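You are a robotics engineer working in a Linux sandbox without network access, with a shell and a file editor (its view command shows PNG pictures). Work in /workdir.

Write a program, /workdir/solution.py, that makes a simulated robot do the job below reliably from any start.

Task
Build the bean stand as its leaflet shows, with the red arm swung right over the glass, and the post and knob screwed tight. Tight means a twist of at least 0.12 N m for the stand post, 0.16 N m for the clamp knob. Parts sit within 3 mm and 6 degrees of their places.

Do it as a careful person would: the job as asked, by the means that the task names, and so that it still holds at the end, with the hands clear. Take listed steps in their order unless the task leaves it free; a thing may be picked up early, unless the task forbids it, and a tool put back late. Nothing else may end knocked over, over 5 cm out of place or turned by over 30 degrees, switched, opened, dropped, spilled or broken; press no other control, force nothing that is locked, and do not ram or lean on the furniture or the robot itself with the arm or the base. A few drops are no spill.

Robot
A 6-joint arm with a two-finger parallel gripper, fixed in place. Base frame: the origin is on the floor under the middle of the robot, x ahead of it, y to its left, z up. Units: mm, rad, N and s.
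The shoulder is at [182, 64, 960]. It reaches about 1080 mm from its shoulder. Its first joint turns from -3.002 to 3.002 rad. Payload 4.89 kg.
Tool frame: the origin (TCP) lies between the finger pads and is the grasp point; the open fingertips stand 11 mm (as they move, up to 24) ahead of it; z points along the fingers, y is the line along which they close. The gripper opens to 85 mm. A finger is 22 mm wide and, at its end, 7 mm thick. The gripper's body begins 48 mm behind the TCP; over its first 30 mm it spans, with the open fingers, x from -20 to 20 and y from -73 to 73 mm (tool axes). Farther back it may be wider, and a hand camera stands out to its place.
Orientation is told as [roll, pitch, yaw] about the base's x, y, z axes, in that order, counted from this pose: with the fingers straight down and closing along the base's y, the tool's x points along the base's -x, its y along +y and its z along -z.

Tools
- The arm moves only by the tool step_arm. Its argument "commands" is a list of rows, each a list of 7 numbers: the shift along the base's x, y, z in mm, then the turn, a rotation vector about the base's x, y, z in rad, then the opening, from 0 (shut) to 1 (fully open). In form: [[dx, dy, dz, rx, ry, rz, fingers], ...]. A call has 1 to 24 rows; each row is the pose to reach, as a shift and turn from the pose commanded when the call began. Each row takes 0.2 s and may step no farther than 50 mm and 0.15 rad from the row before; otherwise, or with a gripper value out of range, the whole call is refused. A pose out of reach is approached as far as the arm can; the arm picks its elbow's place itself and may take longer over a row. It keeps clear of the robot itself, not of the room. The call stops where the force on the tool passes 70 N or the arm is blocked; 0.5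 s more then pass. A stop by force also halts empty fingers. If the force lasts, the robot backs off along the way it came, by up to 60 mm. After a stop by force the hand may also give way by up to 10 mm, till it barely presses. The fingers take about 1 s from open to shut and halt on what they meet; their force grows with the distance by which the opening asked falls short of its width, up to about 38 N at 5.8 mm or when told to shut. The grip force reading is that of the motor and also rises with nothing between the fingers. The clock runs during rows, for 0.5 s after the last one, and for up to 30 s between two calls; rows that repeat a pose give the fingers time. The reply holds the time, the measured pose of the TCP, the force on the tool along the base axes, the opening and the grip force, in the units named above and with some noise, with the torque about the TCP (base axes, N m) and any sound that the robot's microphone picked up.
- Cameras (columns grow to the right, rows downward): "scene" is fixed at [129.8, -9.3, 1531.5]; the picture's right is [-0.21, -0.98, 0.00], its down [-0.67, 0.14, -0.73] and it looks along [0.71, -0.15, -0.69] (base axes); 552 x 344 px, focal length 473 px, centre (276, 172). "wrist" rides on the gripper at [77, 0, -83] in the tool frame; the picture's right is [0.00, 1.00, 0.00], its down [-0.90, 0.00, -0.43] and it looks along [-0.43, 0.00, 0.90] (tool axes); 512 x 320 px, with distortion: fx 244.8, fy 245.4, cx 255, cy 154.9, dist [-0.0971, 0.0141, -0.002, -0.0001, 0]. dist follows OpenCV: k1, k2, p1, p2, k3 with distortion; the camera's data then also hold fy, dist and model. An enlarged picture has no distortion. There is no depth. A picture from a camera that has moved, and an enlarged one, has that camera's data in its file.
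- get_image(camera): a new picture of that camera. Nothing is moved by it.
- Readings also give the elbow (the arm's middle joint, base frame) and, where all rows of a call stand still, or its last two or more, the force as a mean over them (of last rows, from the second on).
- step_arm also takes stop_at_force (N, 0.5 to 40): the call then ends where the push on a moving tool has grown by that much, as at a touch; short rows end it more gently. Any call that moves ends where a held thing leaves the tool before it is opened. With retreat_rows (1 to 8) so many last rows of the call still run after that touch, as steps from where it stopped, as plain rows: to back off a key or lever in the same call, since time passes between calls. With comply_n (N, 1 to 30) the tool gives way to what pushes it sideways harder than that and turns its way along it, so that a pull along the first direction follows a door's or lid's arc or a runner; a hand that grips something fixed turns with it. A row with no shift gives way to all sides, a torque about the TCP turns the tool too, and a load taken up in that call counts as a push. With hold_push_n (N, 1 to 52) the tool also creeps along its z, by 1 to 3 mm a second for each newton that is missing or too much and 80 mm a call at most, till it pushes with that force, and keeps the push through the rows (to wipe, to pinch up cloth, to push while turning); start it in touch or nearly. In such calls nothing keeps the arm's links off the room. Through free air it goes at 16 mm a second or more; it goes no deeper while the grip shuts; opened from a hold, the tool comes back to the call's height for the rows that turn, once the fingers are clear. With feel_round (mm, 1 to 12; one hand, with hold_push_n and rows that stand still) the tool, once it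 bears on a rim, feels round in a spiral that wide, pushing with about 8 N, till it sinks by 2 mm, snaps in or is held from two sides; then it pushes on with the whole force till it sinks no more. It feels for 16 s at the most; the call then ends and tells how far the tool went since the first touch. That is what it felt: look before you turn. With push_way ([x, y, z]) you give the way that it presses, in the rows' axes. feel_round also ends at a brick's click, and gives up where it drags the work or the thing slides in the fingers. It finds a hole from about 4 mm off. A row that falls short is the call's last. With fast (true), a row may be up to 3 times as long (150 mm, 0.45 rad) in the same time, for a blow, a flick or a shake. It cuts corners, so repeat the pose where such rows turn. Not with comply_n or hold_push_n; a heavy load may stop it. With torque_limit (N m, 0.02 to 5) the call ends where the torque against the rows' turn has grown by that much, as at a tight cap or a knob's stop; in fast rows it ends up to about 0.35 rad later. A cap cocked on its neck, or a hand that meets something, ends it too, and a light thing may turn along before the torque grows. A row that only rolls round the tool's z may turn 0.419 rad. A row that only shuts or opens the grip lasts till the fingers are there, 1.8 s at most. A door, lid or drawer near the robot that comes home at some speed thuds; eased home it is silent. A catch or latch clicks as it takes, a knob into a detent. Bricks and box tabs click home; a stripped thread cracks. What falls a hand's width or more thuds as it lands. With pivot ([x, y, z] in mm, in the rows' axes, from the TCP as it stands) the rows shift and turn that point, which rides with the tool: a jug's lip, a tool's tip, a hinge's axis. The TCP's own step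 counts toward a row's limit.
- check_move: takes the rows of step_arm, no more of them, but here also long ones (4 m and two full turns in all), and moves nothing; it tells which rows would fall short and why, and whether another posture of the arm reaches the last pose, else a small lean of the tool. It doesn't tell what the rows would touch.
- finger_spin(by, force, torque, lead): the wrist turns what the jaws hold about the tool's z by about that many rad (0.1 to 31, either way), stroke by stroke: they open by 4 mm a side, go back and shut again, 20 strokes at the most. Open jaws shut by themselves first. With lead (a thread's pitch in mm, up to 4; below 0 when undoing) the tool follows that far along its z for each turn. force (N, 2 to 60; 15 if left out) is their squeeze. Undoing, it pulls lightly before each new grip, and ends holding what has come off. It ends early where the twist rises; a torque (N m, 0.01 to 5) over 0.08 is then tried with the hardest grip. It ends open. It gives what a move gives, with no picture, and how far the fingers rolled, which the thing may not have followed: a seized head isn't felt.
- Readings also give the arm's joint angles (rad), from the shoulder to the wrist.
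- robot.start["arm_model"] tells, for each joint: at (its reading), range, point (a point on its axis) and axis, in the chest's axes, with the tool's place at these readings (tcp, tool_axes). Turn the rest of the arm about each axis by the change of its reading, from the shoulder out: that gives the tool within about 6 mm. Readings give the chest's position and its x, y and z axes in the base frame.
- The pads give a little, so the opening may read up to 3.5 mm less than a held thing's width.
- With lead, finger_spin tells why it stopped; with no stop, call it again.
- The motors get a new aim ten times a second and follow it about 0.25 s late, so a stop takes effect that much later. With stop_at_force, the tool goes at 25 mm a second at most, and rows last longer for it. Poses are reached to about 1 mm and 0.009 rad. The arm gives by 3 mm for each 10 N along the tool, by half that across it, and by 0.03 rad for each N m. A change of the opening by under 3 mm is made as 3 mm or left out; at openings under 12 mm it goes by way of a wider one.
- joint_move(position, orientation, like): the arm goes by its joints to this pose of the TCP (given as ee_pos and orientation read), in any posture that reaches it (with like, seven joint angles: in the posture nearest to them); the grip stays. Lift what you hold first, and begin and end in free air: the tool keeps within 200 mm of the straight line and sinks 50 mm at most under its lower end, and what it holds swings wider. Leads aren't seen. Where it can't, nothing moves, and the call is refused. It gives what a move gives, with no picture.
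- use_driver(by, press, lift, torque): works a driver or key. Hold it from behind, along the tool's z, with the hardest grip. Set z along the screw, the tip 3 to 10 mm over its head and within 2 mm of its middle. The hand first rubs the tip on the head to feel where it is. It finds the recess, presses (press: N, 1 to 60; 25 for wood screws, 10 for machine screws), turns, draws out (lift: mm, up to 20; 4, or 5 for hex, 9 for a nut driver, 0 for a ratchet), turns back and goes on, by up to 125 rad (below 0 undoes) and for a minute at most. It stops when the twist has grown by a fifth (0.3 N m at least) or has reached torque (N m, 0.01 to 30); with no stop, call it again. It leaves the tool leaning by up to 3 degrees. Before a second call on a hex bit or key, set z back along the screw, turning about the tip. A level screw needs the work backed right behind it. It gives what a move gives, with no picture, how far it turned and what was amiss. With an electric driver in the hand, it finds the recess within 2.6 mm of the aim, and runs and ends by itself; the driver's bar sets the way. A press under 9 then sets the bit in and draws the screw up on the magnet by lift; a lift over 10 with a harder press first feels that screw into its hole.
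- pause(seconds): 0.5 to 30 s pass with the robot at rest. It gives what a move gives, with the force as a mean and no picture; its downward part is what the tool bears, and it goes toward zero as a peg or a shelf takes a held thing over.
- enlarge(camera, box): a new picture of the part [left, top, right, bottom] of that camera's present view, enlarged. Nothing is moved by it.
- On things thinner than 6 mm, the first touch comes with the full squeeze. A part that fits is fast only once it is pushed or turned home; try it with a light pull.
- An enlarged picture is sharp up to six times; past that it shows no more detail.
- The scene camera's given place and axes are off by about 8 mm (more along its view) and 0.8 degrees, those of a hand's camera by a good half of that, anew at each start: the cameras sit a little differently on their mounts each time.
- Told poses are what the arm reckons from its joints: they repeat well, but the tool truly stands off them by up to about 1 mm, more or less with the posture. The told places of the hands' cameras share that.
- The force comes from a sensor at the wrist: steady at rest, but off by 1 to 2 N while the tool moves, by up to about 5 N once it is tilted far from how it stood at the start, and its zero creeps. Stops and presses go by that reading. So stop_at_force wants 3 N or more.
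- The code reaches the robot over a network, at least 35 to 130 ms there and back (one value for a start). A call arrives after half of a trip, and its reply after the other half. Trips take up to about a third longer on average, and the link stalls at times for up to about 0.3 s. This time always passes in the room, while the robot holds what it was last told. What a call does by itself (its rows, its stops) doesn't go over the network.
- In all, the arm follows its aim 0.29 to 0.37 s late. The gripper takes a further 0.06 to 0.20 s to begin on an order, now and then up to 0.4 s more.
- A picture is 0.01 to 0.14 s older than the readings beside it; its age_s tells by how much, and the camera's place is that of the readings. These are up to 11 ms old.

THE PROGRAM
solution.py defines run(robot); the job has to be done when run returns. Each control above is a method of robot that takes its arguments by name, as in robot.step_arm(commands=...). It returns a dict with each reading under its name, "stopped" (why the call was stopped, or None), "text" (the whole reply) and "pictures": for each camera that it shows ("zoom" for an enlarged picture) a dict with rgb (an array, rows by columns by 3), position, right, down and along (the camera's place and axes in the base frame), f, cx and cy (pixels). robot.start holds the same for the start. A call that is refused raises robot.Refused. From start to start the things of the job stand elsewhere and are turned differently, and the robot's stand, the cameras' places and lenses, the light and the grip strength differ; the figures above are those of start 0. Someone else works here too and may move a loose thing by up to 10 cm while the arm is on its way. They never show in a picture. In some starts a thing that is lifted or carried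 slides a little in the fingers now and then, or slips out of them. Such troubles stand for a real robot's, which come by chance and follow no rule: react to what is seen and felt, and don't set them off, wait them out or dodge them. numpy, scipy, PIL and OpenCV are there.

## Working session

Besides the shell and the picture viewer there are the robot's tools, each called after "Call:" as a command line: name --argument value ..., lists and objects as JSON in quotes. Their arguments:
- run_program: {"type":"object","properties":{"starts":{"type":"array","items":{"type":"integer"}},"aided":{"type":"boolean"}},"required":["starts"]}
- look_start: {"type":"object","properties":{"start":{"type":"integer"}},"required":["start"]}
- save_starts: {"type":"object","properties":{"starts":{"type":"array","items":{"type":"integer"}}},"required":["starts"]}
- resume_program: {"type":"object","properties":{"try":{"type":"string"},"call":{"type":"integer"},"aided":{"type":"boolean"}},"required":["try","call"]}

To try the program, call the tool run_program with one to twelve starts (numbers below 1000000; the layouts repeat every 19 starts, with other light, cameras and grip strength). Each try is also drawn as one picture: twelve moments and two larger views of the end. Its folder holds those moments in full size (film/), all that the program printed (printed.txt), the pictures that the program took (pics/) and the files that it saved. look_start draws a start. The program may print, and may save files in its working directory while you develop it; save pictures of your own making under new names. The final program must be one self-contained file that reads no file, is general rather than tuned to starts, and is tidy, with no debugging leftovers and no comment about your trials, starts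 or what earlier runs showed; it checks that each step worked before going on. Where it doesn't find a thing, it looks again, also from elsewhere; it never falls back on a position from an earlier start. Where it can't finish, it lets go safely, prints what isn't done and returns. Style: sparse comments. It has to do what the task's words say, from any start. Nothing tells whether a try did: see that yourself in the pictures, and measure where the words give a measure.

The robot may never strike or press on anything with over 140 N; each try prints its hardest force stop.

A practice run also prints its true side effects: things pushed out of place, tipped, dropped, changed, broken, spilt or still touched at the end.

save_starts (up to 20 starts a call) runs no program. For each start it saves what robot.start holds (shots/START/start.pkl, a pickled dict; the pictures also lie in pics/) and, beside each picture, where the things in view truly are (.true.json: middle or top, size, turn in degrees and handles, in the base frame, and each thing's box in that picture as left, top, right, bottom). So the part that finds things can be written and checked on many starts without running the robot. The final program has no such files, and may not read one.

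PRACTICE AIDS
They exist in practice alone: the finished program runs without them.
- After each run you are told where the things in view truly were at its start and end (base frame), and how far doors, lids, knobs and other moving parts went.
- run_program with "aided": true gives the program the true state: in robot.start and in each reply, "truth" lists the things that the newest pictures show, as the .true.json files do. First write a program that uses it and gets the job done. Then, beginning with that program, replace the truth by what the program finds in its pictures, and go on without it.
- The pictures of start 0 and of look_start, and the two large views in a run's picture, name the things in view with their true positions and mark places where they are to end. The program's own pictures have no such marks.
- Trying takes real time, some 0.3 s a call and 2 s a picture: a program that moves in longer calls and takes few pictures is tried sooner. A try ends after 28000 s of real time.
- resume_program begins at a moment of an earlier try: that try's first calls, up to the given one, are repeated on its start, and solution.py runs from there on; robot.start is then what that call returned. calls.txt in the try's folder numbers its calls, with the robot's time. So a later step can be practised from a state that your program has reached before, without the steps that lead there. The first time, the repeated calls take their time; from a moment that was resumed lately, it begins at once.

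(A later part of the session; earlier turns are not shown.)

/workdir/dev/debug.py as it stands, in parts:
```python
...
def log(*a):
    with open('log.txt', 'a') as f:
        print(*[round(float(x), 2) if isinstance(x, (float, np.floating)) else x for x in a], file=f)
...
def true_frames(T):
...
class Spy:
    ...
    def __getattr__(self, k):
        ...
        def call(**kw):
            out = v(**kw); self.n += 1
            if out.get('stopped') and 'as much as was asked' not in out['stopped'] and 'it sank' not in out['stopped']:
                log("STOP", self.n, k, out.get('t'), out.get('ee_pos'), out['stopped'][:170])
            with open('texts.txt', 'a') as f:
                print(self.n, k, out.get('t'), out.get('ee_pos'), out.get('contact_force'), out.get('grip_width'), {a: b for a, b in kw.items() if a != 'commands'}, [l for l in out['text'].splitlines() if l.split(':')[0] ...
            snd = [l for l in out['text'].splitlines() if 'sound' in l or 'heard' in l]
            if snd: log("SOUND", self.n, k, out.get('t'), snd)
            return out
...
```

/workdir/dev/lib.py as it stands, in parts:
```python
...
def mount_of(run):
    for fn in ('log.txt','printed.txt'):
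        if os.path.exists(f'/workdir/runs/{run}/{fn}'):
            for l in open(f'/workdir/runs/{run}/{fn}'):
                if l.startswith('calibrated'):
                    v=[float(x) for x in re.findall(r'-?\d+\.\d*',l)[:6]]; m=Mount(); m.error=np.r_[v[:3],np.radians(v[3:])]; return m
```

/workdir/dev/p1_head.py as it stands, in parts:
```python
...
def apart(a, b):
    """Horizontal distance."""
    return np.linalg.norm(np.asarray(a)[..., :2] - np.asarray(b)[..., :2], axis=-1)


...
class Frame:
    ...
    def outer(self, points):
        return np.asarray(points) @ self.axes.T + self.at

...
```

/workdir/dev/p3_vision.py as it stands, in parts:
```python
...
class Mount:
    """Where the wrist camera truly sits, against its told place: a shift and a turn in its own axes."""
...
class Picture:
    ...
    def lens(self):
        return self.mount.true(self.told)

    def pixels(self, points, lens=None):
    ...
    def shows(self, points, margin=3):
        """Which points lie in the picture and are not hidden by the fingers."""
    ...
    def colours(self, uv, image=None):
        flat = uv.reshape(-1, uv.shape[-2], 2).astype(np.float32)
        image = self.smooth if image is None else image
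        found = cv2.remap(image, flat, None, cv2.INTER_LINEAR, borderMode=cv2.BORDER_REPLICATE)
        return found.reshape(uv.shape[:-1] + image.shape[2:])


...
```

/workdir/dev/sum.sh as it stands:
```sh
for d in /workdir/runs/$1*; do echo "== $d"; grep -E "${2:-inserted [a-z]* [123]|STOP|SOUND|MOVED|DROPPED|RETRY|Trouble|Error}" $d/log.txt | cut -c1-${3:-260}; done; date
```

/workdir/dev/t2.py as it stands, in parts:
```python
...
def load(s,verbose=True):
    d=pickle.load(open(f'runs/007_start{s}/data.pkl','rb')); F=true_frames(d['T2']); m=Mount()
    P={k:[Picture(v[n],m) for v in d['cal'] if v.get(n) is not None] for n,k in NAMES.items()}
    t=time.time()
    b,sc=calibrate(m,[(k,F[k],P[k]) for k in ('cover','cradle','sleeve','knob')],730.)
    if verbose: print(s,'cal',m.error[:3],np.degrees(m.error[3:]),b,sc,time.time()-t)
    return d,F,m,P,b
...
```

```bash
cd /workdir && sh dev/sum.sh 024; grep -v "\[\]$" runs/024_start22/texts.txt | cut -c1-330
```

```text
== /workdir/runs/024_start22
STOP 36 step_arm 31.5 [757.5, 383.8, 1084.7] stopped in row 2: the force on the tool passed its limit at 79 N (the readings are from after the stop); the commanded pose is now the measured one
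STOP 430 step_arm 786.0 [714.0, -82.1, 921.8] stopped in row 14: the held thing left the tool; the commanded pose is now the measured one
SOUND 430 step_arm 786.0 ['heard: thud']
DROPPED cover 786.0 [714.  -82.1 921.8  -0.3  -0. ] ['stops so far: 1, the hardest at 79 N', 'stopped in row 14: the held thing left the tool; the commanded pose is now the measured one']
DROPPED at [{'name': 'hopper cover', 'centre': [699.0, -126.0, 742.0], 'size': [57.0, 57.0, 24.0], 'yaw': 51.0, 'tilt': 0, 'foot_top_z': [730.0, 754.0]}] from [ 770.02 -267.05  731.38] to [807.84  13.86 906.13]
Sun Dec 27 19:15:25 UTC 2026
1 step_arm 1.8 [462.9, -47.3, 1079.7] [-0.5, 0.5, -0.7] 85.2 {} ["joints allow a turn about the tool's z of: [3.491, -2.618]"]
2 step_arm 3.5 [480.9, -128.0, 1079.9] [-0.3, 0.9, 0.1] 85.2 {} ["joints allow a turn about the tool's z of: [3.316, -2.618]"]
4 step_arm 4.7 [491.3, -89.1, 1079.9] [0.1, 0.2, 0.0] 85.2 {} ["joints allow a turn about the tool's z of: [3.316, -2.793]"]
6 step_arm 6.6 [498.8, 37.5, 1080.4] [-0.3, 0.1, 0.2] 85.2 {} ["joints allow a turn about the tool's z of: [3.316, -2.618]"]
8 step_arm 7.8 [493.5, 76.8, 1080.0] [0.0, -0.3, 0.3] 85.2 {} ["joints allow a turn about the tool's z of: [3.316, -2.793]"]
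10 step_arm 9.8 [453.3, 197.6, 1079.4] [-0.1, -0.1, 0.0] 85.2 {} ["joints allow a turn about the tool's z of: [3.316, -2.618]"]
12 step_arm 11.0 [434.6, 232.4, 1080.3] [-0.1, -0.3, -0.2] 85.2 {} ["joints allow a turn about the tool's z of: [3.316, -2.793]"]
14 step_arm 13.2 [591.2, 320.5, 1080.0] [-0.3, 0.2, 0.1] 85.2 {} ["joints allow a turn about the tool's z of: [3.142, -2.793]"]
16 step_arm 14.4 [610.6, 285.2, 1080.1] [-0.6, 0.5, -0.3] 85.2 {} ["joints allow a turn about the tool's z of: [3.316, -2.793]"]
18 step_arm 16.6 [672.3, 100.3, 1080.0] [-0.4, 1.0, -0.3] 85.2 {} ["joints allow a turn about the tool's z of: [3.142, -2.793]"]
20 step_arm 17.7 [677.4, 60.7, 1080.1] [-0.4, 1.2, -0.3] 85.2 {} ["joints allow a turn about the tool's z of: [3.316, -2.793]"]
22 step_arm 19.9 [665.3, -134.0, 1080.0] [-0.2, 0.9, 0.1] 85.2 {} ["joints allow a turn about the tool's z of: [3.142, -2.793]"]
24 step_arm 21.1 [655.8, -172.6, 1080.0] [0.0, 0.7, -0.2] 85.2 {} ["joints allow a turn about the tool's z of: [3.316, -2.793]"]
26 step_arm 23.3 [829.3, -216.7, 1079.5] [-0.8, 0.6, -0.1] 85.2 {} ["joints allow a turn about the tool's z of: [3.142, -2.793]"]
28 step_arm 24.5 [839.5, -178.1, 1080.2] [-0.1, -0.3, -0.1] 85.2 {} ["joints allow a turn about the tool's z of: [3.142, -2.793]"]
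30 step_arm 26.9 [855.8, 84.2, 1079.9] [-0.4, 0.0, 0.0] 85.2 {} ["joints allow a turn about the tool's z of: [3.142, -2.793]"]
32 step_arm 28.0 [850.5, 123.8, 1079.6] [0.0, -0.1, 0.1] 85.2 {} ["joints allow a turn about the tool's z of: [3.142, -2.793]"]
34 step_arm 30.4 [768.6, 363.4, 1080.3] [-10.2, -35.1, -2.8] 85.2 {} ["joints allow a turn about the tool's z of: [3.142, -2.793]"]
36 step_arm 31.5 [757.5, 383.8, 1084.7] [-0.5, 0.7, -1.3] 85.2 {} ["joints allow a turn about the tool's z of: [3.142, -2.793]", 'stops so far: 1, the hardest at 79 N', 'stopped in row 2: the force on the tool passed its limit at 79 N (the readings are from after the stop); the commanded pose is now the measured one']
39 step_arm 36.2 [589.5, -180.0, 959.8] [-0.2, 1.0, 0.0] 85.2 {} ["joints allow a turn about the tool's z of: [2.967, -2.967]", 'stops so far: 1, the hardest at 79 N']
40 step_arm 37.3 [590.2, -180.3, 956.7] [-0.4, 0.7, 0.1] 85.2 {} ["joints allow a turn about the tool's z of: [2.967, -2.967]", 'stops so far: 1, the hardest at 79 N']
43 step_arm 39.8 [547.7, -153.4, 859.7] [0.1, 0.0, -0.1] 85.2 {} ["joints allow a turn about the tool's z of: [2.967, -2.967]", 'stops so far: 1, the hardest at 79 N']
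46 step_arm 44.0 [629.8, -179.2, 853.5] [-0.8, 0.9, -0.2] 85.2 {} ["joints allow a turn about the tool's z of: [1.396, -4.538]", 'stops so far: 1, the hardest at 79 N']
49 step_arm 46.6 [602.2, -229.5, 950.7] [-0.4, 1.0, -0.8] 85.2 {} ["joints allow a turn about the tool's z of: [1.745, -4.189]", 'stops so far: 1, the hardest at 79 N']
52 step_arm 50.9 [647.6, -217.6, 850.5] [-0.9, 1.1, 0.5] 85.2 {} ["joints allow a turn about the tool's z of: [2.967, -2.967]", 'stops so far: 1, the hardest at 79 N']
54 step_arm 53.7 [622.3, -200.8, 798.9] [-0.1, 0.8, 0.5] 85.2 {} ["joints allow a turn about the tool's z of: [2.967, -2.967]", 'stops so far: 1, the hardest at 79 N']
56 step_arm 58.0 [597.9, -226.8, 956.2] [-0.1, 0.3, -0.2] 85.2 {} ["joints allow a turn about the tool's z of: [4.538, -1.396]", 'stops so far: 1, the hardest at 79 N']
59 step_arm 60.7 [639.7, -171.7, 850.9] [0.2, 0.4, 0.7] 85.2 {} ["joints allow a turn about the tool's z of: [4.189, -1.745]", 'stops so far: 1, the hardest at 79 N']
62 step_arm 64.8 [632.6, -215.5, 853.0] [-0.1, 0.6, -0.6] 85.2 {} ["joints allow a turn about the tool's z of: [5.76, -0.175]", 'stops so far: 1, the hardest at 79 N']
63 step_arm 65.9 [632.1, -217.0, 853.8] [0.1, 0.7, -0.2] 85.2 {} ["joints allow a turn about the tool's z of: [5.76, -0.175]", 'stops so far: 1, the hardest at 79 N']
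66 step_arm 68.5 [597.2, -172.3, 951.0] [0.7, 0.6, -0.1] 85.2 {} ["joints allow a turn about the tool's z of: [5.76, -0.175]", 'stops so far: 1, the hardest at 79 N']
69 step_arm 72.8 [597.2, -172.3, 951.0] [0.6, 0.5, -0.2] 80.4 {} ["joints allow a turn about the tool's z of: [5.76, -0.175]", 'stops so far: 1, the hardest at 79 N']
70 step_arm 78.1 [893.6, -58.5, 819.9] [-0.4, 0.8, 0.1] 80.4 {} ["joints allow a turn about the tool's z of: [3.316, -2.793]", 'stops so far: 1, the hardest at 79 N']
71 step_arm 79.0 [893.6, -58.5, 820.1] [-0.3, 0.8, 0.0] 80.4 {} ["joints allow a turn about the tool's z of: [3.316, -2.793]", 'stops so far: 1, the hardest at 79 N']
74 step_arm 80.5 [894.6, -58.4, 785.1] [0.0, 0.5, 0.1] 80.4 {} ["joints allow a turn about the tool's z of: [3.316, -2.793]", 'stops so far: 1, the hardest at 79 N']
75 step_arm 82.5 [894.5, -58.4, 760.0] [-0.1, 0.8, 0.2] 80.4 {'stop_at_force': 6} ["joints allow a turn about the tool's z of: [3.316, -2.793]", 'stops so far: 1, the hardest at 79 N']
77 step_arm 84.5 [894.5, -58.4, 760.1] [-0.1, 0.9, 0.2] 58.0 {} ["joints allow a turn about the tool's z of: [3.316, -2.793]", 'stops so far: 1, the hardest at 79 N']
78 step_arm 88.5 [850.8, 6.7, 793.3] [-0.5, 0.9, 0.0] 58.0 {} ["joints allow a turn about the tool's z of: [2.967, -2.967]", 'stops so far: 1, the hardest at 79 N']
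81 step_arm 90.9 [807.1, 13.1, 783.9] [-0.3, 0.7, 0.2] 58.0 {} ["joints allow a turn about the tool's z of: [2.967, -2.967]", 'stops so far: 1, the hardest at 79 N']
83 step_arm 92.2 [807.0, 13.1, 782.9] [-0.5, 0.6, -0.1] 58.0 {'stop_at_force': 6} ["joints allow a turn about the tool's z of: [2.967, -2.967]", 'stops so far: 1, the hardest at 79 N']
84 step_arm 93.8 [807.0, 13.2, 774.3] [-0.6, 0.7, 1.0] 58.0 {'stop_at_force': 8, 'comply_n': 1.5} ["joints allow a turn about the tool's z of: [2.967, -2.967]", 'stops so far: 1, the hardest at 79 N', "stopped in row 6: the force on the tool changed by as much as was asked; the commanded pose now lies on the row's line, as far a
85 step_arm 95.1 [807.0, 13.2, 774.3] [-0.5, 0.5, -0.1] 71.5 {} ["joints allow a turn about the tool's z of: [2.967, -2.967]", 'stops so far: 1, the hardest at 79 N']
86 step_arm 96.8 [807.1, 13.4, 819.7] [-0.1, 0.8, -0.4] 71.5 {} ["joints allow a turn about the tool's z of: [2.967, -2.967]", 'stops so far: 1, the hardest at 79 N']
88 step_arm 98.7 [807.0, 13.4, 819.5] [-0.1, 0.6, -0.4] 78.8 {} ["joints allow a turn about the tool's z of: [2.967, -2.967]", 'stops so far: 1, the hardest at 79 N']
89 step_arm 101.5 [903.4, -203.7, 861.5] [-0.3, 0.7, 0.0] 78.8 {} ["joints allow a turn about the tool's z of: [2.967, -2.967]", 'stops so far: 1, the hardest at 79 N']
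92 step_arm 103.1 [905.0, -204.1, 827.2] [-0.3, -0.3, 0.5] 78.8 {} ["joints allow a turn about the tool's z of: [2.967, -2.967]", 'stops so far: 1, the hardest at 79 N']
93 step_arm 105.2 [905.2, -204.6, 798.1] [-0.5, 0.5, -0.1] 78.8 {'stop_at_force': 6} ["joints allow a turn about the tool's z of: [2.967, -2.967]", 'stops so far: 1, the hardest at 79 N']
95 step_arm 107.3 [905.4, -204.7, 798.6] [-0.8, -0.2, 2.8] 55.2 {} ["joints allow a turn about the tool's z of: [2.967, -2.967]", 'stops so far: 1, the hardest at 79 N']
96 step_arm 111.5 [851.8, 6.5, 851.3] [-0.1, 0.0, 0.1] 55.2 {} ["joints allow a turn about the tool's z of: [2.967, -2.967]", 'stops so far: 1, the hardest at 79 N']
99 step_arm 114.0 [808.6, 14.0, 839.9] [-0.3, 0.5, 0.0] 55.2 {} ["joints allow a turn about the tool's z of: [2.967, -2.967]", 'stops so far: 1, the hardest at 79 N']
101 step_arm 115.3 [808.4, 13.9, 839.2] [-0.3, 0.4, 0.1] 55.2 {'stop_at_force': 6} ["joints allow a turn about the tool's z of: [2.967, -2.967]", 'stops so far: 1, the hardest at 79 N']
102 step_arm 117.6 [808.8, 14.2, 816.5] [-0.2, 0.8, 1.2] 55.2 {'stop_at_force': 8, 'comply_n': 1.5} ["joints allow a turn about the tool's z of: [2.967, -2.967]", 'stops so far: 1, the hardest at 79 N', "stopped in row 8: the force on the tool changed by as much as was asked; the commanded pose now lies on the row's line, as far
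103 step_arm 118.9 [808.8, 14.2, 816.5] [-0.6, 0.4, 0.3] 71.2 {} ["joints allow a turn about the tool's z of: [2.967, -2.967]", 'stops so far: 1, the hardest at 79 N']
104 step_arm 120.7 [808.8, 14.3, 865.1] [-0.3, 0.6, -0.9] 71.2 {} ["joints allow a turn about the tool's z of: [2.967, -2.967]", 'stops so far: 1, the hardest at 79 N']
106 step_arm 123.0 [808.8, 14.3, 865.0] [-0.5, 0.7, -0.8] 34.0 {} ["joints allow a turn about the tool's z of: [2.967, -2.967]", 'stops so far: 1, the hardest at 79 N']
107 step_arm 126.0 [537.0, 27.7, 936.3] [-0.4, 0.4, -0.2] 34.0 {} ["joints allow a turn about the tool's z of: [3.491, -2.443]", 'stops so far: 1, the hardest at 79 N']
110 step_arm 127.6 [538.1, 28.1, 902.2] [-0.6, 0.9, 0.1] 34.0 {} ["joints allow a turn about the tool's z of: [3.491, -2.443]", 'stops so far: 1, the hardest at 79 N']
111 step_arm 130.9 [538.3, 27.9, 841.9] [-0.1, 0.3, 0.4] 34.0 {'stop_at_force': 6} ["joints allow a turn about the tool's z of: [3.491, -2.443]", 'stops so far: 1, the hardest at 79 N']
113 step_arm 133.0 [538.3, 27.9, 841.9] [-0.3, 0.9, 0.4] 12.0 {} ["joints allow a turn about the tool's z of: [3.491, -2.443]", 'stops so far: 1, the hardest at 79 N']
114 step_arm 138.7 [770.9, 69.3, 876.6] [-0.5, 0.2, -0.6] 12.0 {} ["joints allow a turn about the tool's z of: [2.967, -2.967]", 'stops so far: 1, the hardest at 79 N']
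117 step_arm 141.2 [727.1, 73.1, 864.9] [-0.2, 0.5, -0.5] 12.0 {} ["joints allow a turn about the tool's z of: [2.967, -2.967]", 'stops so far: 1, the hardest at 79 N']
119 step_arm 142.6 [727.0, 73.3, 863.3] [-0.4, 0.7, -0.8] 12.0 {'stop_at_force': 6} ["joints allow a turn about the tool's z of: [2.967, -2.967]", 'stops so far: 1, the hardest at 79 N']
120 step_arm 144.0 [726.5, 73.2, 856.1] [0.0, 0.8, 1.2] 12.0 {'stop_at_force': 8, 'comply_n': 1.5} ["joints allow a turn about the tool's z of: [2.967, -2.967]", 'stops so far: 1, the hardest at 79 N', "stopped in row 5: the force on the tool changed by as much as was asked; the commanded pose now lies on the row's line, as far 
121 finger_spin 207.7 [726.4, 73.4, 852.6] [0.0, 0.6, 0.1] 18.8 {'by': 15.6, 'force': 25, 'torque': 0.08, 'lead': 1.25} ['stops so far: 1, the hardest at 79 N', 'fingers rolled: 15.603', 'strokes: 7']
122 finger_spin 215.7 [725.6, 72.5, 852.5] [-0.3, 0.4, 0.0] 18.8 {'by': 1.4465559215387582, 'force': 25, 'torque': 0.08, 'lead': 1.25} ['stops so far: 1, the hardest at 79 N', 'fingers rolled: 1.449', 'strokes: 2']
123 step_arm 217.0 [725.9, 72.4, 852.6] [-0.5, 0.5, -0.1] 25.6 {} ["joints allow a turn about the tool's z of: [1.571, -4.363]", 'stops so far: 1, the hardest at 79 N']
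124 step_arm 219.1 [725.8, 72.5, 932.3] [-0.3, 0.6, -0.3] 25.6 {} ["joints allow a turn about the tool's z of: [1.571, -4.363]", 'stops so far: 1, the hardest at 79 N']
126 step_arm 221.2 [725.9, 72.5, 932.2] [-0.5, 0.5, -0.1] 33.6 {} ["joints allow a turn about the tool's z of: [1.571, -4.363]", 'stops so far: 1, the hardest at 79 N']
127 step_arm 225.0 [726.5, 73.6, 929.5] [-0.5, 0.4, 0.0] 33.6 {} ["joints allow a turn about the tool's z of: [2.967, -2.967]", 'stops so far: 1, the hardest at 79 N']
130 step_arm 226.6 [725.6, 73.3, 894.4] [-0.3, 0.3, -0.3] 33.6 {} ["joints allow a turn about the tool's z of: [2.967, -2.967]", 'stops so far: 1, the hardest at 79 N']
131 step_arm 229.9 [725.9, 73.8, 834.7] [-0.3, 0.3, 0.2] 33.6 {'stop_at_force': 6} ["joints allow a turn about the tool's z of: [2.967, -2.967]", 'stops so far: 1, the hardest at 79 N']
132 step_arm 233.8 [725.9, 73.9, 834.8] [0.0, 0.3, 0.2] 33.6 {} ["joints allow a turn about the tool's z of: [4.538, -1.396]", 'stops so far: 1, the hardest at 79 N']
133 pause 234.9 [725.9, 73.9, 834.8] [0.0, -0.1, 0.2] 33.6 {'seconds': 0.5} ['stops so far: 1, the hardest at 79 N']
134 pause 236.0 [725.9, 73.9, 834.8] [0.1, 0.1, 0.3] 33.6 {'seconds': 0.5} ['stops so far: 1, the hardest at 79 N']
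135 pause 237.0 [725.9, 73.9, 834.8] [0.1, 0.1, 0.3] 33.6 {'seconds': 0.5} ['stops so far: 1, the hardest at 79 N']
136 pause 238.1 [725.9, 73.9, 834.8] [0.1, 0.2, 0.1] 33.6 {'seconds': 0.5} ['stops so far: 1, the hardest at 79 N']
137 pause 239.2 [725.9, 73.9, 834.8] [-0.1, 0.0, 0.4] 33.6 {'seconds': 0.5} ['stops so far: 1, the hardest at 79 N']
138 step_arm 241.1 [725.9, 73.9, 834.8] [0.0, 0.2, 0.3] 19.9 {} ["joints allow a turn about the tool's z of: [4.538, -1.396]", 'stops so far: 1, the hardest at 79 N']
139 step_arm 242.8 [726.0, 73.9, 834.8] [0.2, 0.3, 0.3] 19.9 {} ["joints allow a turn about the tool's z of: [4.363, -1.571]", 'stops so far: 1, the hardest at 79 N']
140 pause 243.8 [726.0, 73.9, 834.8] [0.0, 0.2, 0.3] 19.9 {'seconds': 0.5} ['stops so far: 1, the hardest at 79 N']
141 pause 244.9 [726.0, 73.9, 834.8] [0.0, 0.5, 0.4] 19.9 {'seconds': 0.5} ['stops so far: 1, the hardest at 79 N']
142 step_arm 246.6 [726.1, 73.9, 834.7] [-0.1, 0.0, 0.3] 19.9 {} ["joints allow a turn about the tool's z of: [4.189, -1.745]", 'stops so far: 1, the hardest at 79 N']
143 pause 247.7 [726.1, 73.9, 834.7] [0.1, 0.0, 0.1] 19.9 {'seconds': 0.5} ['stops so far: 1, the hardest at 79 N']
144 pause 248.7 [726.1, 73.9, 834.7] [0.0, -0.2, 0.5] 19.9 {'seconds': 0.5} ['stops so far: 1, the hardest at 79 N']
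145 step_arm 250.4 [726.1, 73.8, 834.7] [-0.3, 0.2, 0.0] 19.9 {} ["joints allow a turn about the tool's z of: [3.84, -2.094]", 'stops so far: 1, the hardest at 79 N']
146 pause 251.5 [726.1, 73.8, 834.7] [-0.5, 0.3, -0.1] 19.9 {'seconds': 0.5} ['stops so far: 1, the hardest at 79 N']
147 pause 252.6 [726.1, 73.8, 834.7] [-0.5, 0.2, 0.2] 19.9 {'seconds': 0.5} ['stops so far: 1, the hardest at 79 N']
< truncated lines 95-217 >
...94 pause 611.8 [725.7, 73.0, 899.5] [0.0, -0.1, -0.1] 52.0 {'seconds': 0.5} ['stops so far: 1, the hardest at 79 N']
295 pause 612.8 [725.7, 73.0, 899.5] [0.1, -0.3, 0.0] 52.0 {'seconds': 0.5} ['stops so far: 1, the hardest at 79 N']
296 pause 613.9 [725.7, 73.0, 899.5] [0.3, -0.1, -0.2] 52.0 {'seconds': 0.5} ['stops so far: 1, the hardest at 79 N']
297 pause 615.0 [725.7, 73.0, 899.5] [0.1, -0.2, 0.1] 52.0 {'seconds': 0.5} ['stops so far: 1, the hardest at 79 N']
298 pause 616.0 [725.7, 73.0, 899.5] [0.2, -0.1, 0.0] 52.0 {'seconds': 0.5} ['stops so far: 1, the hardest at 79 N']
299 step_arm 617.9 [725.7, 73.0, 899.6] [0.4, -0.1, 0.3] 36.0 {} ["joints allow a turn about the tool's z of: [4.538, -1.396]", 'stops so far: 1, the hardest at 79 N']
300 step_arm 619.6 [725.7, 73.0, 899.6] [0.0, -0.2, 0.2] 36.0 {} ["joints allow a turn about the tool's z of: [4.363, -1.571]", 'stops so far: 1, the hardest at 79 N']
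301 pause 620.7 [725.7, 73.0, 899.6] [0.2, -0.3, 0.2] 36.0 {'seconds': 0.5} ['stops so far: 1, the hardest at 79 N']
302 pause 621.8 [725.7, 73.0, 899.6] [-0.1, -0.1, 0.0] 36.0 {'seconds': 0.5} ['stops so far: 1, the hardest at 79 N']
303 step_arm 623.5 [725.7, 73.1, 899.5] [0.1, 0.1, 0.0] 36.0 {} ["joints allow a turn about the tool's z of: [4.189, -1.745]", 'stops so far: 1, the hardest at 79 N']
304 pause 624.5 [725.7, 73.1, 899.5] [0.2, -0.1, 0.0] 36.0 {'seconds': 0.5} ['stops so far: 1, the hardest at 79 N']
305 pause 625.6 [725.7, 73.1, 899.5] [-0.1, -0.2, 0.0] 36.0 {'seconds': 0.5} ['stops so far: 1, the hardest at 79 N']
306 step_arm 627.3 [725.7, 73.1, 899.5] [-0.5, 0.1, -0.2] 36.0 {} ["joints allow a turn about the tool's z of: [3.84, -2.094]", 'stops so far: 1, the hardest at 79 N']
307 pause 628.4 [725.7, 73.1, 899.5] [0.0, 0.0, 0.0] 36.0 {'seconds': 0.5} ['stops so far: 1, the hardest at 79 N']
308 pause 629.4 [725.7, 73.1, 899.5] [-0.1, 0.2, 0.0] 36.0 {'seconds': 0.5} ['stops so far: 1, the hardest at 79 N']
309 step_arm 631.1 [725.6, 73.1, 899.4] [0.3, 0.3, -0.1] 36.0 {} ["joints allow a turn about the tool's z of: [3.665, -2.269]", 'stops so far: 1, the hardest at 79 N']
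310 pause 632.2 [725.6, 73.1, 899.4] [0.6, -0.1, -0.3] 36.0 {'seconds': 0.5} ['stops so far: 1, the hardest at 79 N']
311 pause 633.3 [725.6, 73.1, 899.4] [0.3, 0.1, -0.2] 36.0 {'seconds': 0.5} ['stops so far: 1, the hardest at 79 N']
312 step_arm 635.0 [725.6, 73.2, 899.5] [0.5, 0.1, 0.0] 51.6 {} ["joints allow a turn about the tool's z of: [3.665, -2.269]", 'stops so far: 1, the hardest at 79 N']
313 step_arm 636.3 [725.6, 73.1, 899.5] [0.4, 0.0, -0.2] 48.8 {} ["joints allow a turn about the tool's z of: [3.665, -2.269]", 'stops so far: 1, the hardest at 79 N']
314 step_arm 638.0 [725.6, 72.7, 946.0] [0.5, -0.1, -0.6] 48.8 {} ["joints allow a turn about the tool's z of: [3.665, -2.269]", 'stops so far: 1, the hardest at 79 N']
316 step_arm 641.9 [805.7, 13.6, 956.1] [0.0, 0.3, 0.1] 48.8 {} ["joints allow a turn about the tool's z of: [2.443, -3.491]", 'stops so far: 1, the hardest at 79 N']
321 step_arm 643.9 [806.3, 13.0, 956.3] [0.1, 0.1, -0.2] 51.6 {} ["joints allow a turn about the tool's z of: [2.443, -3.491]", 'stops so far: 1, the hardest at 79 N']
322 step_arm 645.4 [798.6, 4.9, 935.5] [0.9, -0.1, 0.2] 51.6 {} ["joints allow a turn about the tool's z of: [2.443, -3.665]", 'stops so far: 1, the hardest at 79 N']
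325 step_arm 647.0 [798.3, 4.4, 900.5] [0.3, 0.2, 0.2] 51.6 {} ["joints allow a turn about the tool's z of: [2.443, -3.665]", 'stops so far: 1, the hardest at 79 N']
326 step_arm 649.1 [798.4, 4.5, 871.9] [0.2, 0.0, 0.2] 51.6 {'stop_at_force': 6} ["joints allow a turn about the tool's z of: [2.443, -3.665]", 'stops so far: 1, the hardest at 79 N']
327 step_arm 650.8 [798.5, 4.4, 871.9] [0.4, 0.1, 2.3] 37.9 {} ["joints allow a turn about the tool's z of: [2.443, -3.665]", 'stops so far: 1, the hardest at 79 N']
328 step_arm 652.9 [806.8, 14.6, 872.4] [0.8, -0.6, 0.8] 37.9 {'stop_at_force': 6} ["joints allow a turn about the tool's z of: [2.443, -3.491]", 'stops so far: 1, the hardest at 79 N']
329 step_arm 654.6 [806.8, 14.5, 871.4] [-0.1, -0.1, -0.1] 52.0 {} ["joints allow a turn about the tool's z of: [2.443, -3.491]", 'stops so far: 1, the hardest at 79 N']
330 step_arm 656.7 [806.7, 14.5, 955.4] [0.2, 0.0, -0.5] 52.0 {} ["joints allow a turn about the tool's z of: [2.443, -3.491]", 'stops so far: 1, the hardest at 79 N']
335 step_arm 658.9 [806.8, 14.5, 955.3] [0.5, -0.2, -0.9] 48.8 {} ["joints allow a turn about the tool's z of: [2.443, -3.491]", 'stops so far: 1, the hardest at 79 N']
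336 step_arm 661.4 [725.3, 73.5, 958.7] [0.2, -0.1, -0.3] 48.8 {} ["joints allow a turn about the tool's z of: [2.967, -2.967]", 'stops so far: 1, the hardest at 79 N']
339 step_arm 663.0 [725.8, 72.4, 923.4] [0.3, -0.1, 0.5] 48.8 {} ["joints allow a turn about the tool's z of: [2.967, -2.967]", 'stops so far: 1, the hardest at 79 N']
340 step_arm 664.9 [725.9, 72.5, 897.7] [0.2, 0.4, -0.1] 48.8 {'stop_at_force': 6} ["joints allow a turn about the tool's z of: [2.967, -2.967]", 'stops so far: 1, the hardest at 79 N']
341 step_arm 668.8 [725.8, 72.7, 897.8] [-0.1, -0.1, 0.1] 48.8 {} ["joints allow a turn about the tool's z of: [4.538, -1.396]", 'stops so far: 1, the hardest at 79 N']
342 pause 669.9 [725.8, 72.7, 897.8] [-0.4, 0.2, 0.2] 48.8 {'seconds': 0.5} ['stops so far: 1, the hardest at 79 N']
343 pause 670.9 [725.8, 72.7, 897.8] [-0.3, 0.0, 0.2] 48.8 {'seconds': 0.5} ['stops so far: 1, the hardest at 79 N']
344 pause 672.0 [725.8, 72.7, 897.8] [-0.2, 0.1, 0.3] 48.8 {'seconds': 0.5} ['stops so far: 1, the hardest at 79 N']
345 pause 673.1 [725.8, 72.7, 897.9] [-0.4, 0.1, 0.2] 48.8 {'seconds': 0.5} ['stops so far: 1, the hardest at 79 N']
346 pause 674.1 [725.8, 72.7, 897.9] [-0.3, 0.1, 0.2] 48.8 {'seconds': 0.5} ['stops so far: 1, the hardest at 79 N']
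347 step_arm 676.0 [725.8, 72.7, 898.0] [-3.3, -1.1, 0.4] 35.2 {} ["joints allow a turn about the tool's z of: [4.538, -1.396]", 'stops so far: 1, the hardest at 79 N']
348 step_arm 677.8 [725.7, 72.9, 897.9] [-3.9, -1.2, 0.9] 35.2 {} ["joints allow a turn about the tool's z of: [4.363, -1.571]", 'stops so far: 1, the hardest at 79 N']
349 pause 678.8 [725.7, 72.9, 897.9] [-3.8, -1.1, 0.3] 35.2 {'seconds': 0.5} ['stops so far: 1, the hardest at 79 N']
350 pause 679.9 [725.7, 72.9, 897.9] [-3.6, -1.0, 0.2] 35.2 {'seconds': 0.5} ['stops so far: 1, the hardest at 79 N']
351 step_arm 681.0 [725.7, 73.0, 897.9] [-3.2, -1.1, 0.3] 35.2 {} ["joints allow a turn about the tool's z of: [4.363, -1.745]", 'stops so far: 1, the hardest at 79 N']
352 pause 682.1 [725.7, 73.0, 897.9] [-3.2, -0.9, 0.0] 35.2 {'seconds': 0.5} ['stops so far: 1, the hardest at 79 N']
353 pause 683.1 [725.7, 73.0, 897.9] [-3.2, -0.9, 0.1] 35.2 {'seconds': 0.5} ['stops so far: 1, the hardest at 79 N']
354 step_arm 684.2 [725.5, 72.9, 897.9] [-0.9, -0.2, -0.1] 35.2 {} ["joints allow a turn about the tool's z of: [4.189, -1.745]", 'stops so far: 1, the hardest at 79 N']
355 pause 685.3 [725.5, 72.9, 897.9] [-0.6, -0.4, -0.2] 35.2 {'seconds': 0.5} ['stops so far: 1, the hardest at 79 N']
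356 pause 686.4 [725.5, 72.9, 897.9] [-0.7, -0.1, -0.2] 35.2 {'seconds': 0.5} ['stops so far: 1, the hardest at 79 N']
357 step_arm 687.6 [725.8, 73.5, 897.7] [-2.1, 2.5, 0.0] 34.8 {} ["joints allow a turn about the tool's z of: [4.189, -1.92]", 'stops so far: 1, the hardest at 79 N']
358 pause 688.6 [725.8, 73.5, 897.7] [-1.5, 2.6, -0.3] 34.8 {'seconds': 0.5} ['stops so far: 1, the hardest at 79 N']
359 pause 689.7 [725.8, 73.5, 897.7] [-1.4, 2.5, -0.3] 34.8 {'seconds': 0.5} ['stops so far: 1, the hardest at 79 N']
360 step_arm 691.2 [726.1, 72.8, 897.4] [-0.1, 0.3, -0.2] 48.8 {} ["joints allow a turn about the tool's z of: [4.189, -1.92]", 'stops so far: 1, the hardest at 79 N']
361 step_arm 693.1 [726.1, 72.9, 958.9] [-0.3, 0.2, -0.7] 48.8 {} ["joints allow a turn about the tool's z of: [4.189, -1.92]", 'stops so far: 1, the hardest at 79 N']
365 step_arm 697.9 [806.0, 12.7, 954.9] [-0.1, 0.3, -0.4] 48.8 {} ["joints allow a turn about the tool's z of: [2.443, -3.491]", 'stops so far: 1, the hardest at 79 N']
370 step_arm 700.0 [806.0, 12.8, 955.0] [-0.4, 0.1, -0.2] 52.0 {} ["joints allow a turn about the tool's z of: [2.443, -3.491]", 'stops so far: 1, the hardest at 79 N']
371 step_arm 701.4 [805.2, 12.3, 934.3] [0.1, 0.2, 0.2] 52.0 {} ["joints allow a turn about the tool's z of: [2.443, -3.491]", 'stops so far: 1, the hardest at 79 N']
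374 step_arm 703.1 [805.5, 12.3, 899.7] [-0.1, 0.3, -0.2] 52.0 {} ["joints allow a turn about the tool's z of: [2.443, -3.491]", 'stops so far: 1, the hardest at 79 N']
375 step_arm 705.1 [805.6, 12.2, 870.6] [0.0, 0.0, 0.1] 52.0 {'stop_at_force': 6} ["joints allow a turn about the tool's z of: [2.443, -3.491]", 'stops so far: 1, the hardest at 79 N']
376 step_arm 707.0 [805.7, 12.3, 871.0] [-0.1, 0.0, 0.5] 37.9 {} ["joints allow a turn about the tool's z of: [2.443, -3.491]", 'stops so far: 1, the hardest at 79 N']
377 step_arm 709.1 [807.3, 14.5, 871.6] [-0.6, -0.2, 0.1] 37.9 {'stop_at_force': 6} ["joints allow a turn about the tool's z of: [2.443, -3.491]", 'stops so far: 1, the hardest at 79 N']
378 step_arm 710.9 [807.3, 14.5, 871.6] [-0.2, -0.5, -0.3] 52.0 {} ["joints allow a turn about the tool's z of: [2.443, -3.491]", 'stops so far: 1, the hardest at 79 N']
379 step_arm 712.9 [807.0, 14.3, 954.5] [0.0, 0.2, -0.8] 52.0 {} ["joints allow a turn about the tool's z of: [2.443, -3.491]", 'stops so far: 1, the hardest at 79 N']
384 step_arm 715.9 [807.0, 14.3, 954.5] [-0.4, 0.2, -1.1] 78.0 {} ["joints allow a turn about the tool's z of: [2.443, -3.491]", 'stops so far: 1, the hardest at 79 N']
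385 step_arm 718.6 [642.2, -24.2, 881.5] [0.0, -0.1, 0.2] 78.0 {} ["joints allow a turn about the tool's z of: [2.967, -2.967]", 'stops so far: 1, the hardest at 79 N']
388 step_arm 720.2 [642.2, -24.6, 846.3] [0.3, 0.1, -0.1] 78.0 {} ["joints allow a turn about the tool's z of: [2.967, -2.967]", 'stops so far: 1, the hardest at 79 N']
389 step_arm 722.6 [642.6, -24.8, 809.3] [-0.4, -0.4, 0.3] 78.0 {'stop_at_force': 6} ["joints allow a turn about the tool's z of: [2.967, -2.967]", 'stops so far: 1, the hardest at 79 N']
391 step_arm 724.7 [642.6, -24.8, 809.5] [-0.1, -0.5, 0.2] 55.6 {} ["joints allow a turn about the tool's z of: [2.967, -2.967]", 'stops so far: 1, the hardest at 79 N']
392 step_arm 729.4 [850.9, 7.5, 949.7] [-0.8, -0.3, -0.7] 55.6 {} ["joints allow a turn about the tool's z of: [2.967, -2.967]", 'stops so far: 1, the hardest at 79 N']
395 step_arm 731.8 [807.8, 14.8, 940.6] [0.0, -0.3, -0.4] 55.6 {} ["joints allow a turn about the tool's z of: [2.967, -2.967]", 'stops so far: 1, the hardest at 79 N']
397 step_arm 733.2 [806.8, 14.3, 939.9] [0.0, -0.1, -0.5] 55.6 {'stop_at_force': 6} ["joints allow a turn about the tool's z of: [2.967, -2.967]", 'stops so far: 1, the hardest at 79 N']
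398 step_arm 735.9 [807.1, 14.2, 905.0] [-0.2, 0.1, 4.2] 55.6 {'stop_at_force': 8, 'comply_n': 1.5} ["joints allow a turn about the tool's z of: [2.967, -2.967]", 'stops so far: 1, the hardest at 79 N']
399 step_arm 738.5 [807.2, 14.3, 905.7] [-0.1, -0.1, -0.2] 70.3 {} ["joints allow a turn about the tool's z of: [2.967, -2.967]", 'stops so far: 1, the hardest at 79 N']
400 step_arm 740.4 [807.1, 14.1, 960.0] [0.2, 0.2, -1.1] 70.3 {} ["joints allow a turn about the tool's z of: [2.967, -2.967]", 'stops so far: 1, the hardest at 79 N']
402 step_arm 742.7 [807.1, 14.1, 959.9] [0.3, 0.2, -1.2] 34.4 {} ["joints allow a turn about the tool's z of: [2.967, -2.967]", 'stops so far: 1, the hardest at 79 N']
403 step_arm 745.6 [577.3, 69.7, 927.9] [0.3, -0.2, -0.6] 34.4 {} ["joints allow a turn about the tool's z of: [2.967, -2.967]", 'stops so far: 1, the hardest at 79 N']
404 step_arm 746.7 [578.7, 68.9, 929.9] [0.4, -0.2, -0.4] 34.4 {} ["joints allow a turn about the tool's z of: [2.967, -2.967]", 'stops so far: 1, the hardest at 79 N']
407 step_arm 748.3 [578.7, 68.7, 894.6] [-0.3, 0.0, -0.3] 34.4 {} ["joints allow a turn about the tool's z of: [2.967, -2.967]", 'stops so far: 1, the hardest at 79 N']
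408 step_arm 750.8 [579.1, 68.6, 856.1] [0.2, -0.3, 0.1] 34.4 {'stop_at_force': 6} ["joints allow a turn about the tool's z of: [2.967, -2.967]", 'stops so far: 1, the hardest at 79 N']
410 step_arm 752.9 [579.1, 68.6, 856.2] [0.3, 0.0, 0.1] 12.0 {} ["joints allow a turn about the tool's z of: [2.967, -2.967]", 'stops so far: 1, the hardest at 79 N']
411 step_arm 758.0 [806.4, 14.1, 1024.8] [-0.1, 0.1, -0.4] 12.0 {} ["joints allow a turn about the tool's z of: [2.967, -2.967]", 'stops so far: 1, the hardest at 79 N']
414 step_arm 759.5 [807.5, 14.5, 1024.7] [-0.4, 0.2, -0.6] 12.0 {} ["joints allow a turn about the tool's z of: [2.967, -2.967]", 'stops so far: 1, the hardest at 79 N']
416 step_arm 763.4 [807.5, 14.4, 965.3] [0.0, 0.1, -0.5] 12.0 {'stop_at_force': 6} ["joints allow a turn about the tool's z of: [2.967, -2.967]", 'stops so far: 1, the hardest at 79 N']
417 step_arm 765.5 [807.7, 14.4, 949.2] [-0.5, -0.2, 4.0] 12.0 {'stop_at_force': 8, 'comply_n': 1.5} ["joints allow a turn about the tool's z of: [2.967, -2.967]", 'stops so far: 1, the hardest at 79 N']
418 step_arm 767.3 [807.7, 14.3, 947.0] [0.0, 0.3, -0.3] 26.4 {} ["joints allow a turn about the tool's z of: [2.967, -2.967]", 'stops so far: 1, the hardest at 79 N']
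419 step_arm 769.2 [807.6, 14.3, 1006.0] [-0.3, 0.1, -0.9] 26.4 {} ["joints allow a turn about the tool's z of: [2.967, -2.967]", 'stops so far: 1, the hardest at 79 N']
421 step_arm 771.3 [807.6, 14.3, 1006.0] [0.0, 0.3, -0.7] 45.6 {} ["joints allow a turn about the tool's z of: [2.967, -2.967]", 'stops so far: 1, the hardest at 79 N']
422 step_arm 775.7 [768.4, -267.1, 822.4] [-0.7, -0.1, -0.5] 45.6 {} ["joints allow a turn about the tool's z of: [2.967, -2.967]", 'stops so far: 1, the hardest at 79 N']
423 step_arm 776.8 [769.3, -266.8, 824.7] [-0.4, -0.1, -0.4] 45.6 {} ["joints allow a turn about the tool's z of: [2.967, -2.967]", 'stops so far: 1, the hardest at 79 N']
426 step_arm 778.4 [770.4, -266.7, 789.3] [0.3, -0.2, 0.0] 45.6 {} ["joints allow a turn about the tool's z of: [2.967, -2.967]", 'stops so far: 1, the hardest at 79 N']
427 step_arm 780.2 [770.2, -266.9, 767.6] [0.0, -0.1, 0.3] 45.6 {'stop_at_force': 6} ["joints allow a turn about the tool's z of: [2.967, -2.967]", 'stops so far: 1, the hardest at 79 N']
429 step_arm 782.2 [770.2, -266.8, 767.7] [-0.1, 0.2, 0.4] 22.8 {} ["joints allow a turn about the tool's z of: [2.967, -2.967]", 'stops so far: 1, the hardest at 79 N']
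430 step_arm 786.0 [714.0, -82.1, 921.8] [-0.1, -0.1, -0.1] 0.0 {} ["joints allow a turn about the tool's z of: [2.967, -2.967]", 'heard: thud', 'stops so far: 1, the hardest at 79 N', 'stopped in row 14: the held thing left the tool; the commanded pose is now the measured one']
431 pause 789.5 [714.1, -81.7, 921.9] [0.4, -0.4, -0.5] 0.0 {'seconds': 3} ['stops so far: 1, the hardest at 79 N']
```

```bash
cd /workdir && sed -i "s/if l.split(':')\[0\] not in STD and/if l.split(':')[0] not in STD and not l.startswith(('joints allow', 'stops so')) and/" dev/debug.py && cat >> dev/lib.py <<'EOF'
def surveys():
    out={}
    for f in sorted(glob.glob('/workdir/runs/*/survey.pkl')):
        s=int(f.split('start')[1].split('/')[0]); out[s]=f
    return dict(sorted(out.items()))
def load_survey(f,calibrated=False):
    D=pickle.load(open(f,'rb')); run=f.split('/')[-2]
    m=(mount_of(run) if calibrated else None) or Mount()
    T={}
    for t in D['T']: T.setdefault(t['name'],t)
    return [[Picture(p,m) for p in pair] for pair in D['pairs']],true_frames(T),T,D['pivot']
EOF
cat > dev/t9.py <<'EOF'
exec(open('/workdir/dev/lib.py').read())
SP={'base':[(40,25,14),(40,-25,14),(100,0,14),(-20,0,14)],'cradle':[(0,0,3),(10,0,3),(-10,0,3),(0,10,3)],'glass':[(0,0,30),(10,0,60)],'post':[(0,0,60),(0,0,100)],'sleeve':[(9,0,30),(-9,0,30),(0,9,30),(0,0,20)],'arm':[(30,0,14),(50,0,14),(70,0,14)],'knob':[(0,0,21),(8,0,21),(-8,0,21)],'hopper':[(26,0,85),(-26,0,85),(0,26,85),(0,0,60)],'rod':[(0,0,50),(0,0,80),(0,0,100)],'cover':[(20,0,10),(-20,0,10),(0,20,10),(0,-20,10)]}
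R={k:[] for k in SP}
for s,f in surveys().items():
    pairs,F,T,piv=load_survey(f,True)
    px=np.vstack([p[0].smooth[:200:4,::4].reshape(-1,3) for p in pairs[:6]])
    b=px.mean(1); sel=px[b>np.percentile(b,50)]; white=np.median(sel,0)
    print(s,len(F),white,end=' | ')
    for n,fr in F.items():
        for p,_ in pairs:
            w=fr.outer(np.array(SP[n],float))
            if p.shows(w).all() and apart(p.lens.at,fr.at)<250:
                c=np.log((p.colours(p.pixels(w)[None])[0]/white)+0.05)
                R[n]+=[[x.mean(),x[0]-x[1],x[2]-x[1]] for x in c]
print()
for n,v in R.items():
    v=np.array(v); print(n,len(v),*[np.percentile(v[:,i],[3,50,97]) for i in range(3)])
EOF
python3 dev/t9.py
```

```text
19 10 [181.11 172.62 167.86] | 20 10 [162.48 165.16 172.24] | 21 10 [174.05 170.88 172.51] | 22 10 [178.65 186.06 195.4 ] | 23 10 [170.42 172.66 175.86] | 24 10 [165.72 165.59 171.95] | 25 10 [154.75 152.87 152.69] | 26 10 [132.68 136.61 143.24] | 27 10 [164.75 158.42 159.9 ] | 28 10 [151.89 154.94 164.69] | 29 10 [174.32 192.28 215.76] | 30 10 [140.19 142.5  147.13] | 31 10 [144.36 151.47 161.86] | 32 10 [161.39 169.31 176.96] | 33 10 [176.85 177.65 190.67] | 34 10 [168.18 176.5  190.63] | 35 10 [176.09 172.8  168.51] | 36 10 [180.82 181.74 184.32] | 37 10 [179.54 174.98 179.84] | 
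base 164 [-0.65 -0.5  -0.33] [-0.12 -0.09 -0.06] [0.1  0.12 0.15]
cradle 84 [-0.76 -0.57 -0.24] [-0.37 -0.27 -0.12] [0.3  0.49 0.54]
glass 58 [-0.12  0.05  0.3 ] [-0.06 -0.02  0.03] [-0.08  0.03  0.05]
post 130 [-0.32 -0.01  0.25] [-0.03  0.    0.08] [-0.12 -0.01  0.02]
sleeve 188 [-2.35 -0.74 -0.25] [-0.08 -0.02  0.06] [-0.22  0.03  0.12]
arm 168 [-0.56 -0.42 -0.1 ] [0.53 0.92 1.05] [0.04 0.08 0.11]
knob 156 [-0.79 -0.6  -0.39] [-0.07 -0.03 -0.01] [0.02 0.04 0.06]
hopper 192 [-1.17  0.14  0.37] [-0.04 -0.01  0.03] [-0.08 -0.02  0.02]
rod 180 [-0.72 -0.39 -0.01] [0.13 0.19 0.23] [-1.4  -1.14 -0.74]
cover 148 [-0.65 -0.42 -0.08] [0.46 0.84 1.04] [0.03 0.07 0.11]
```

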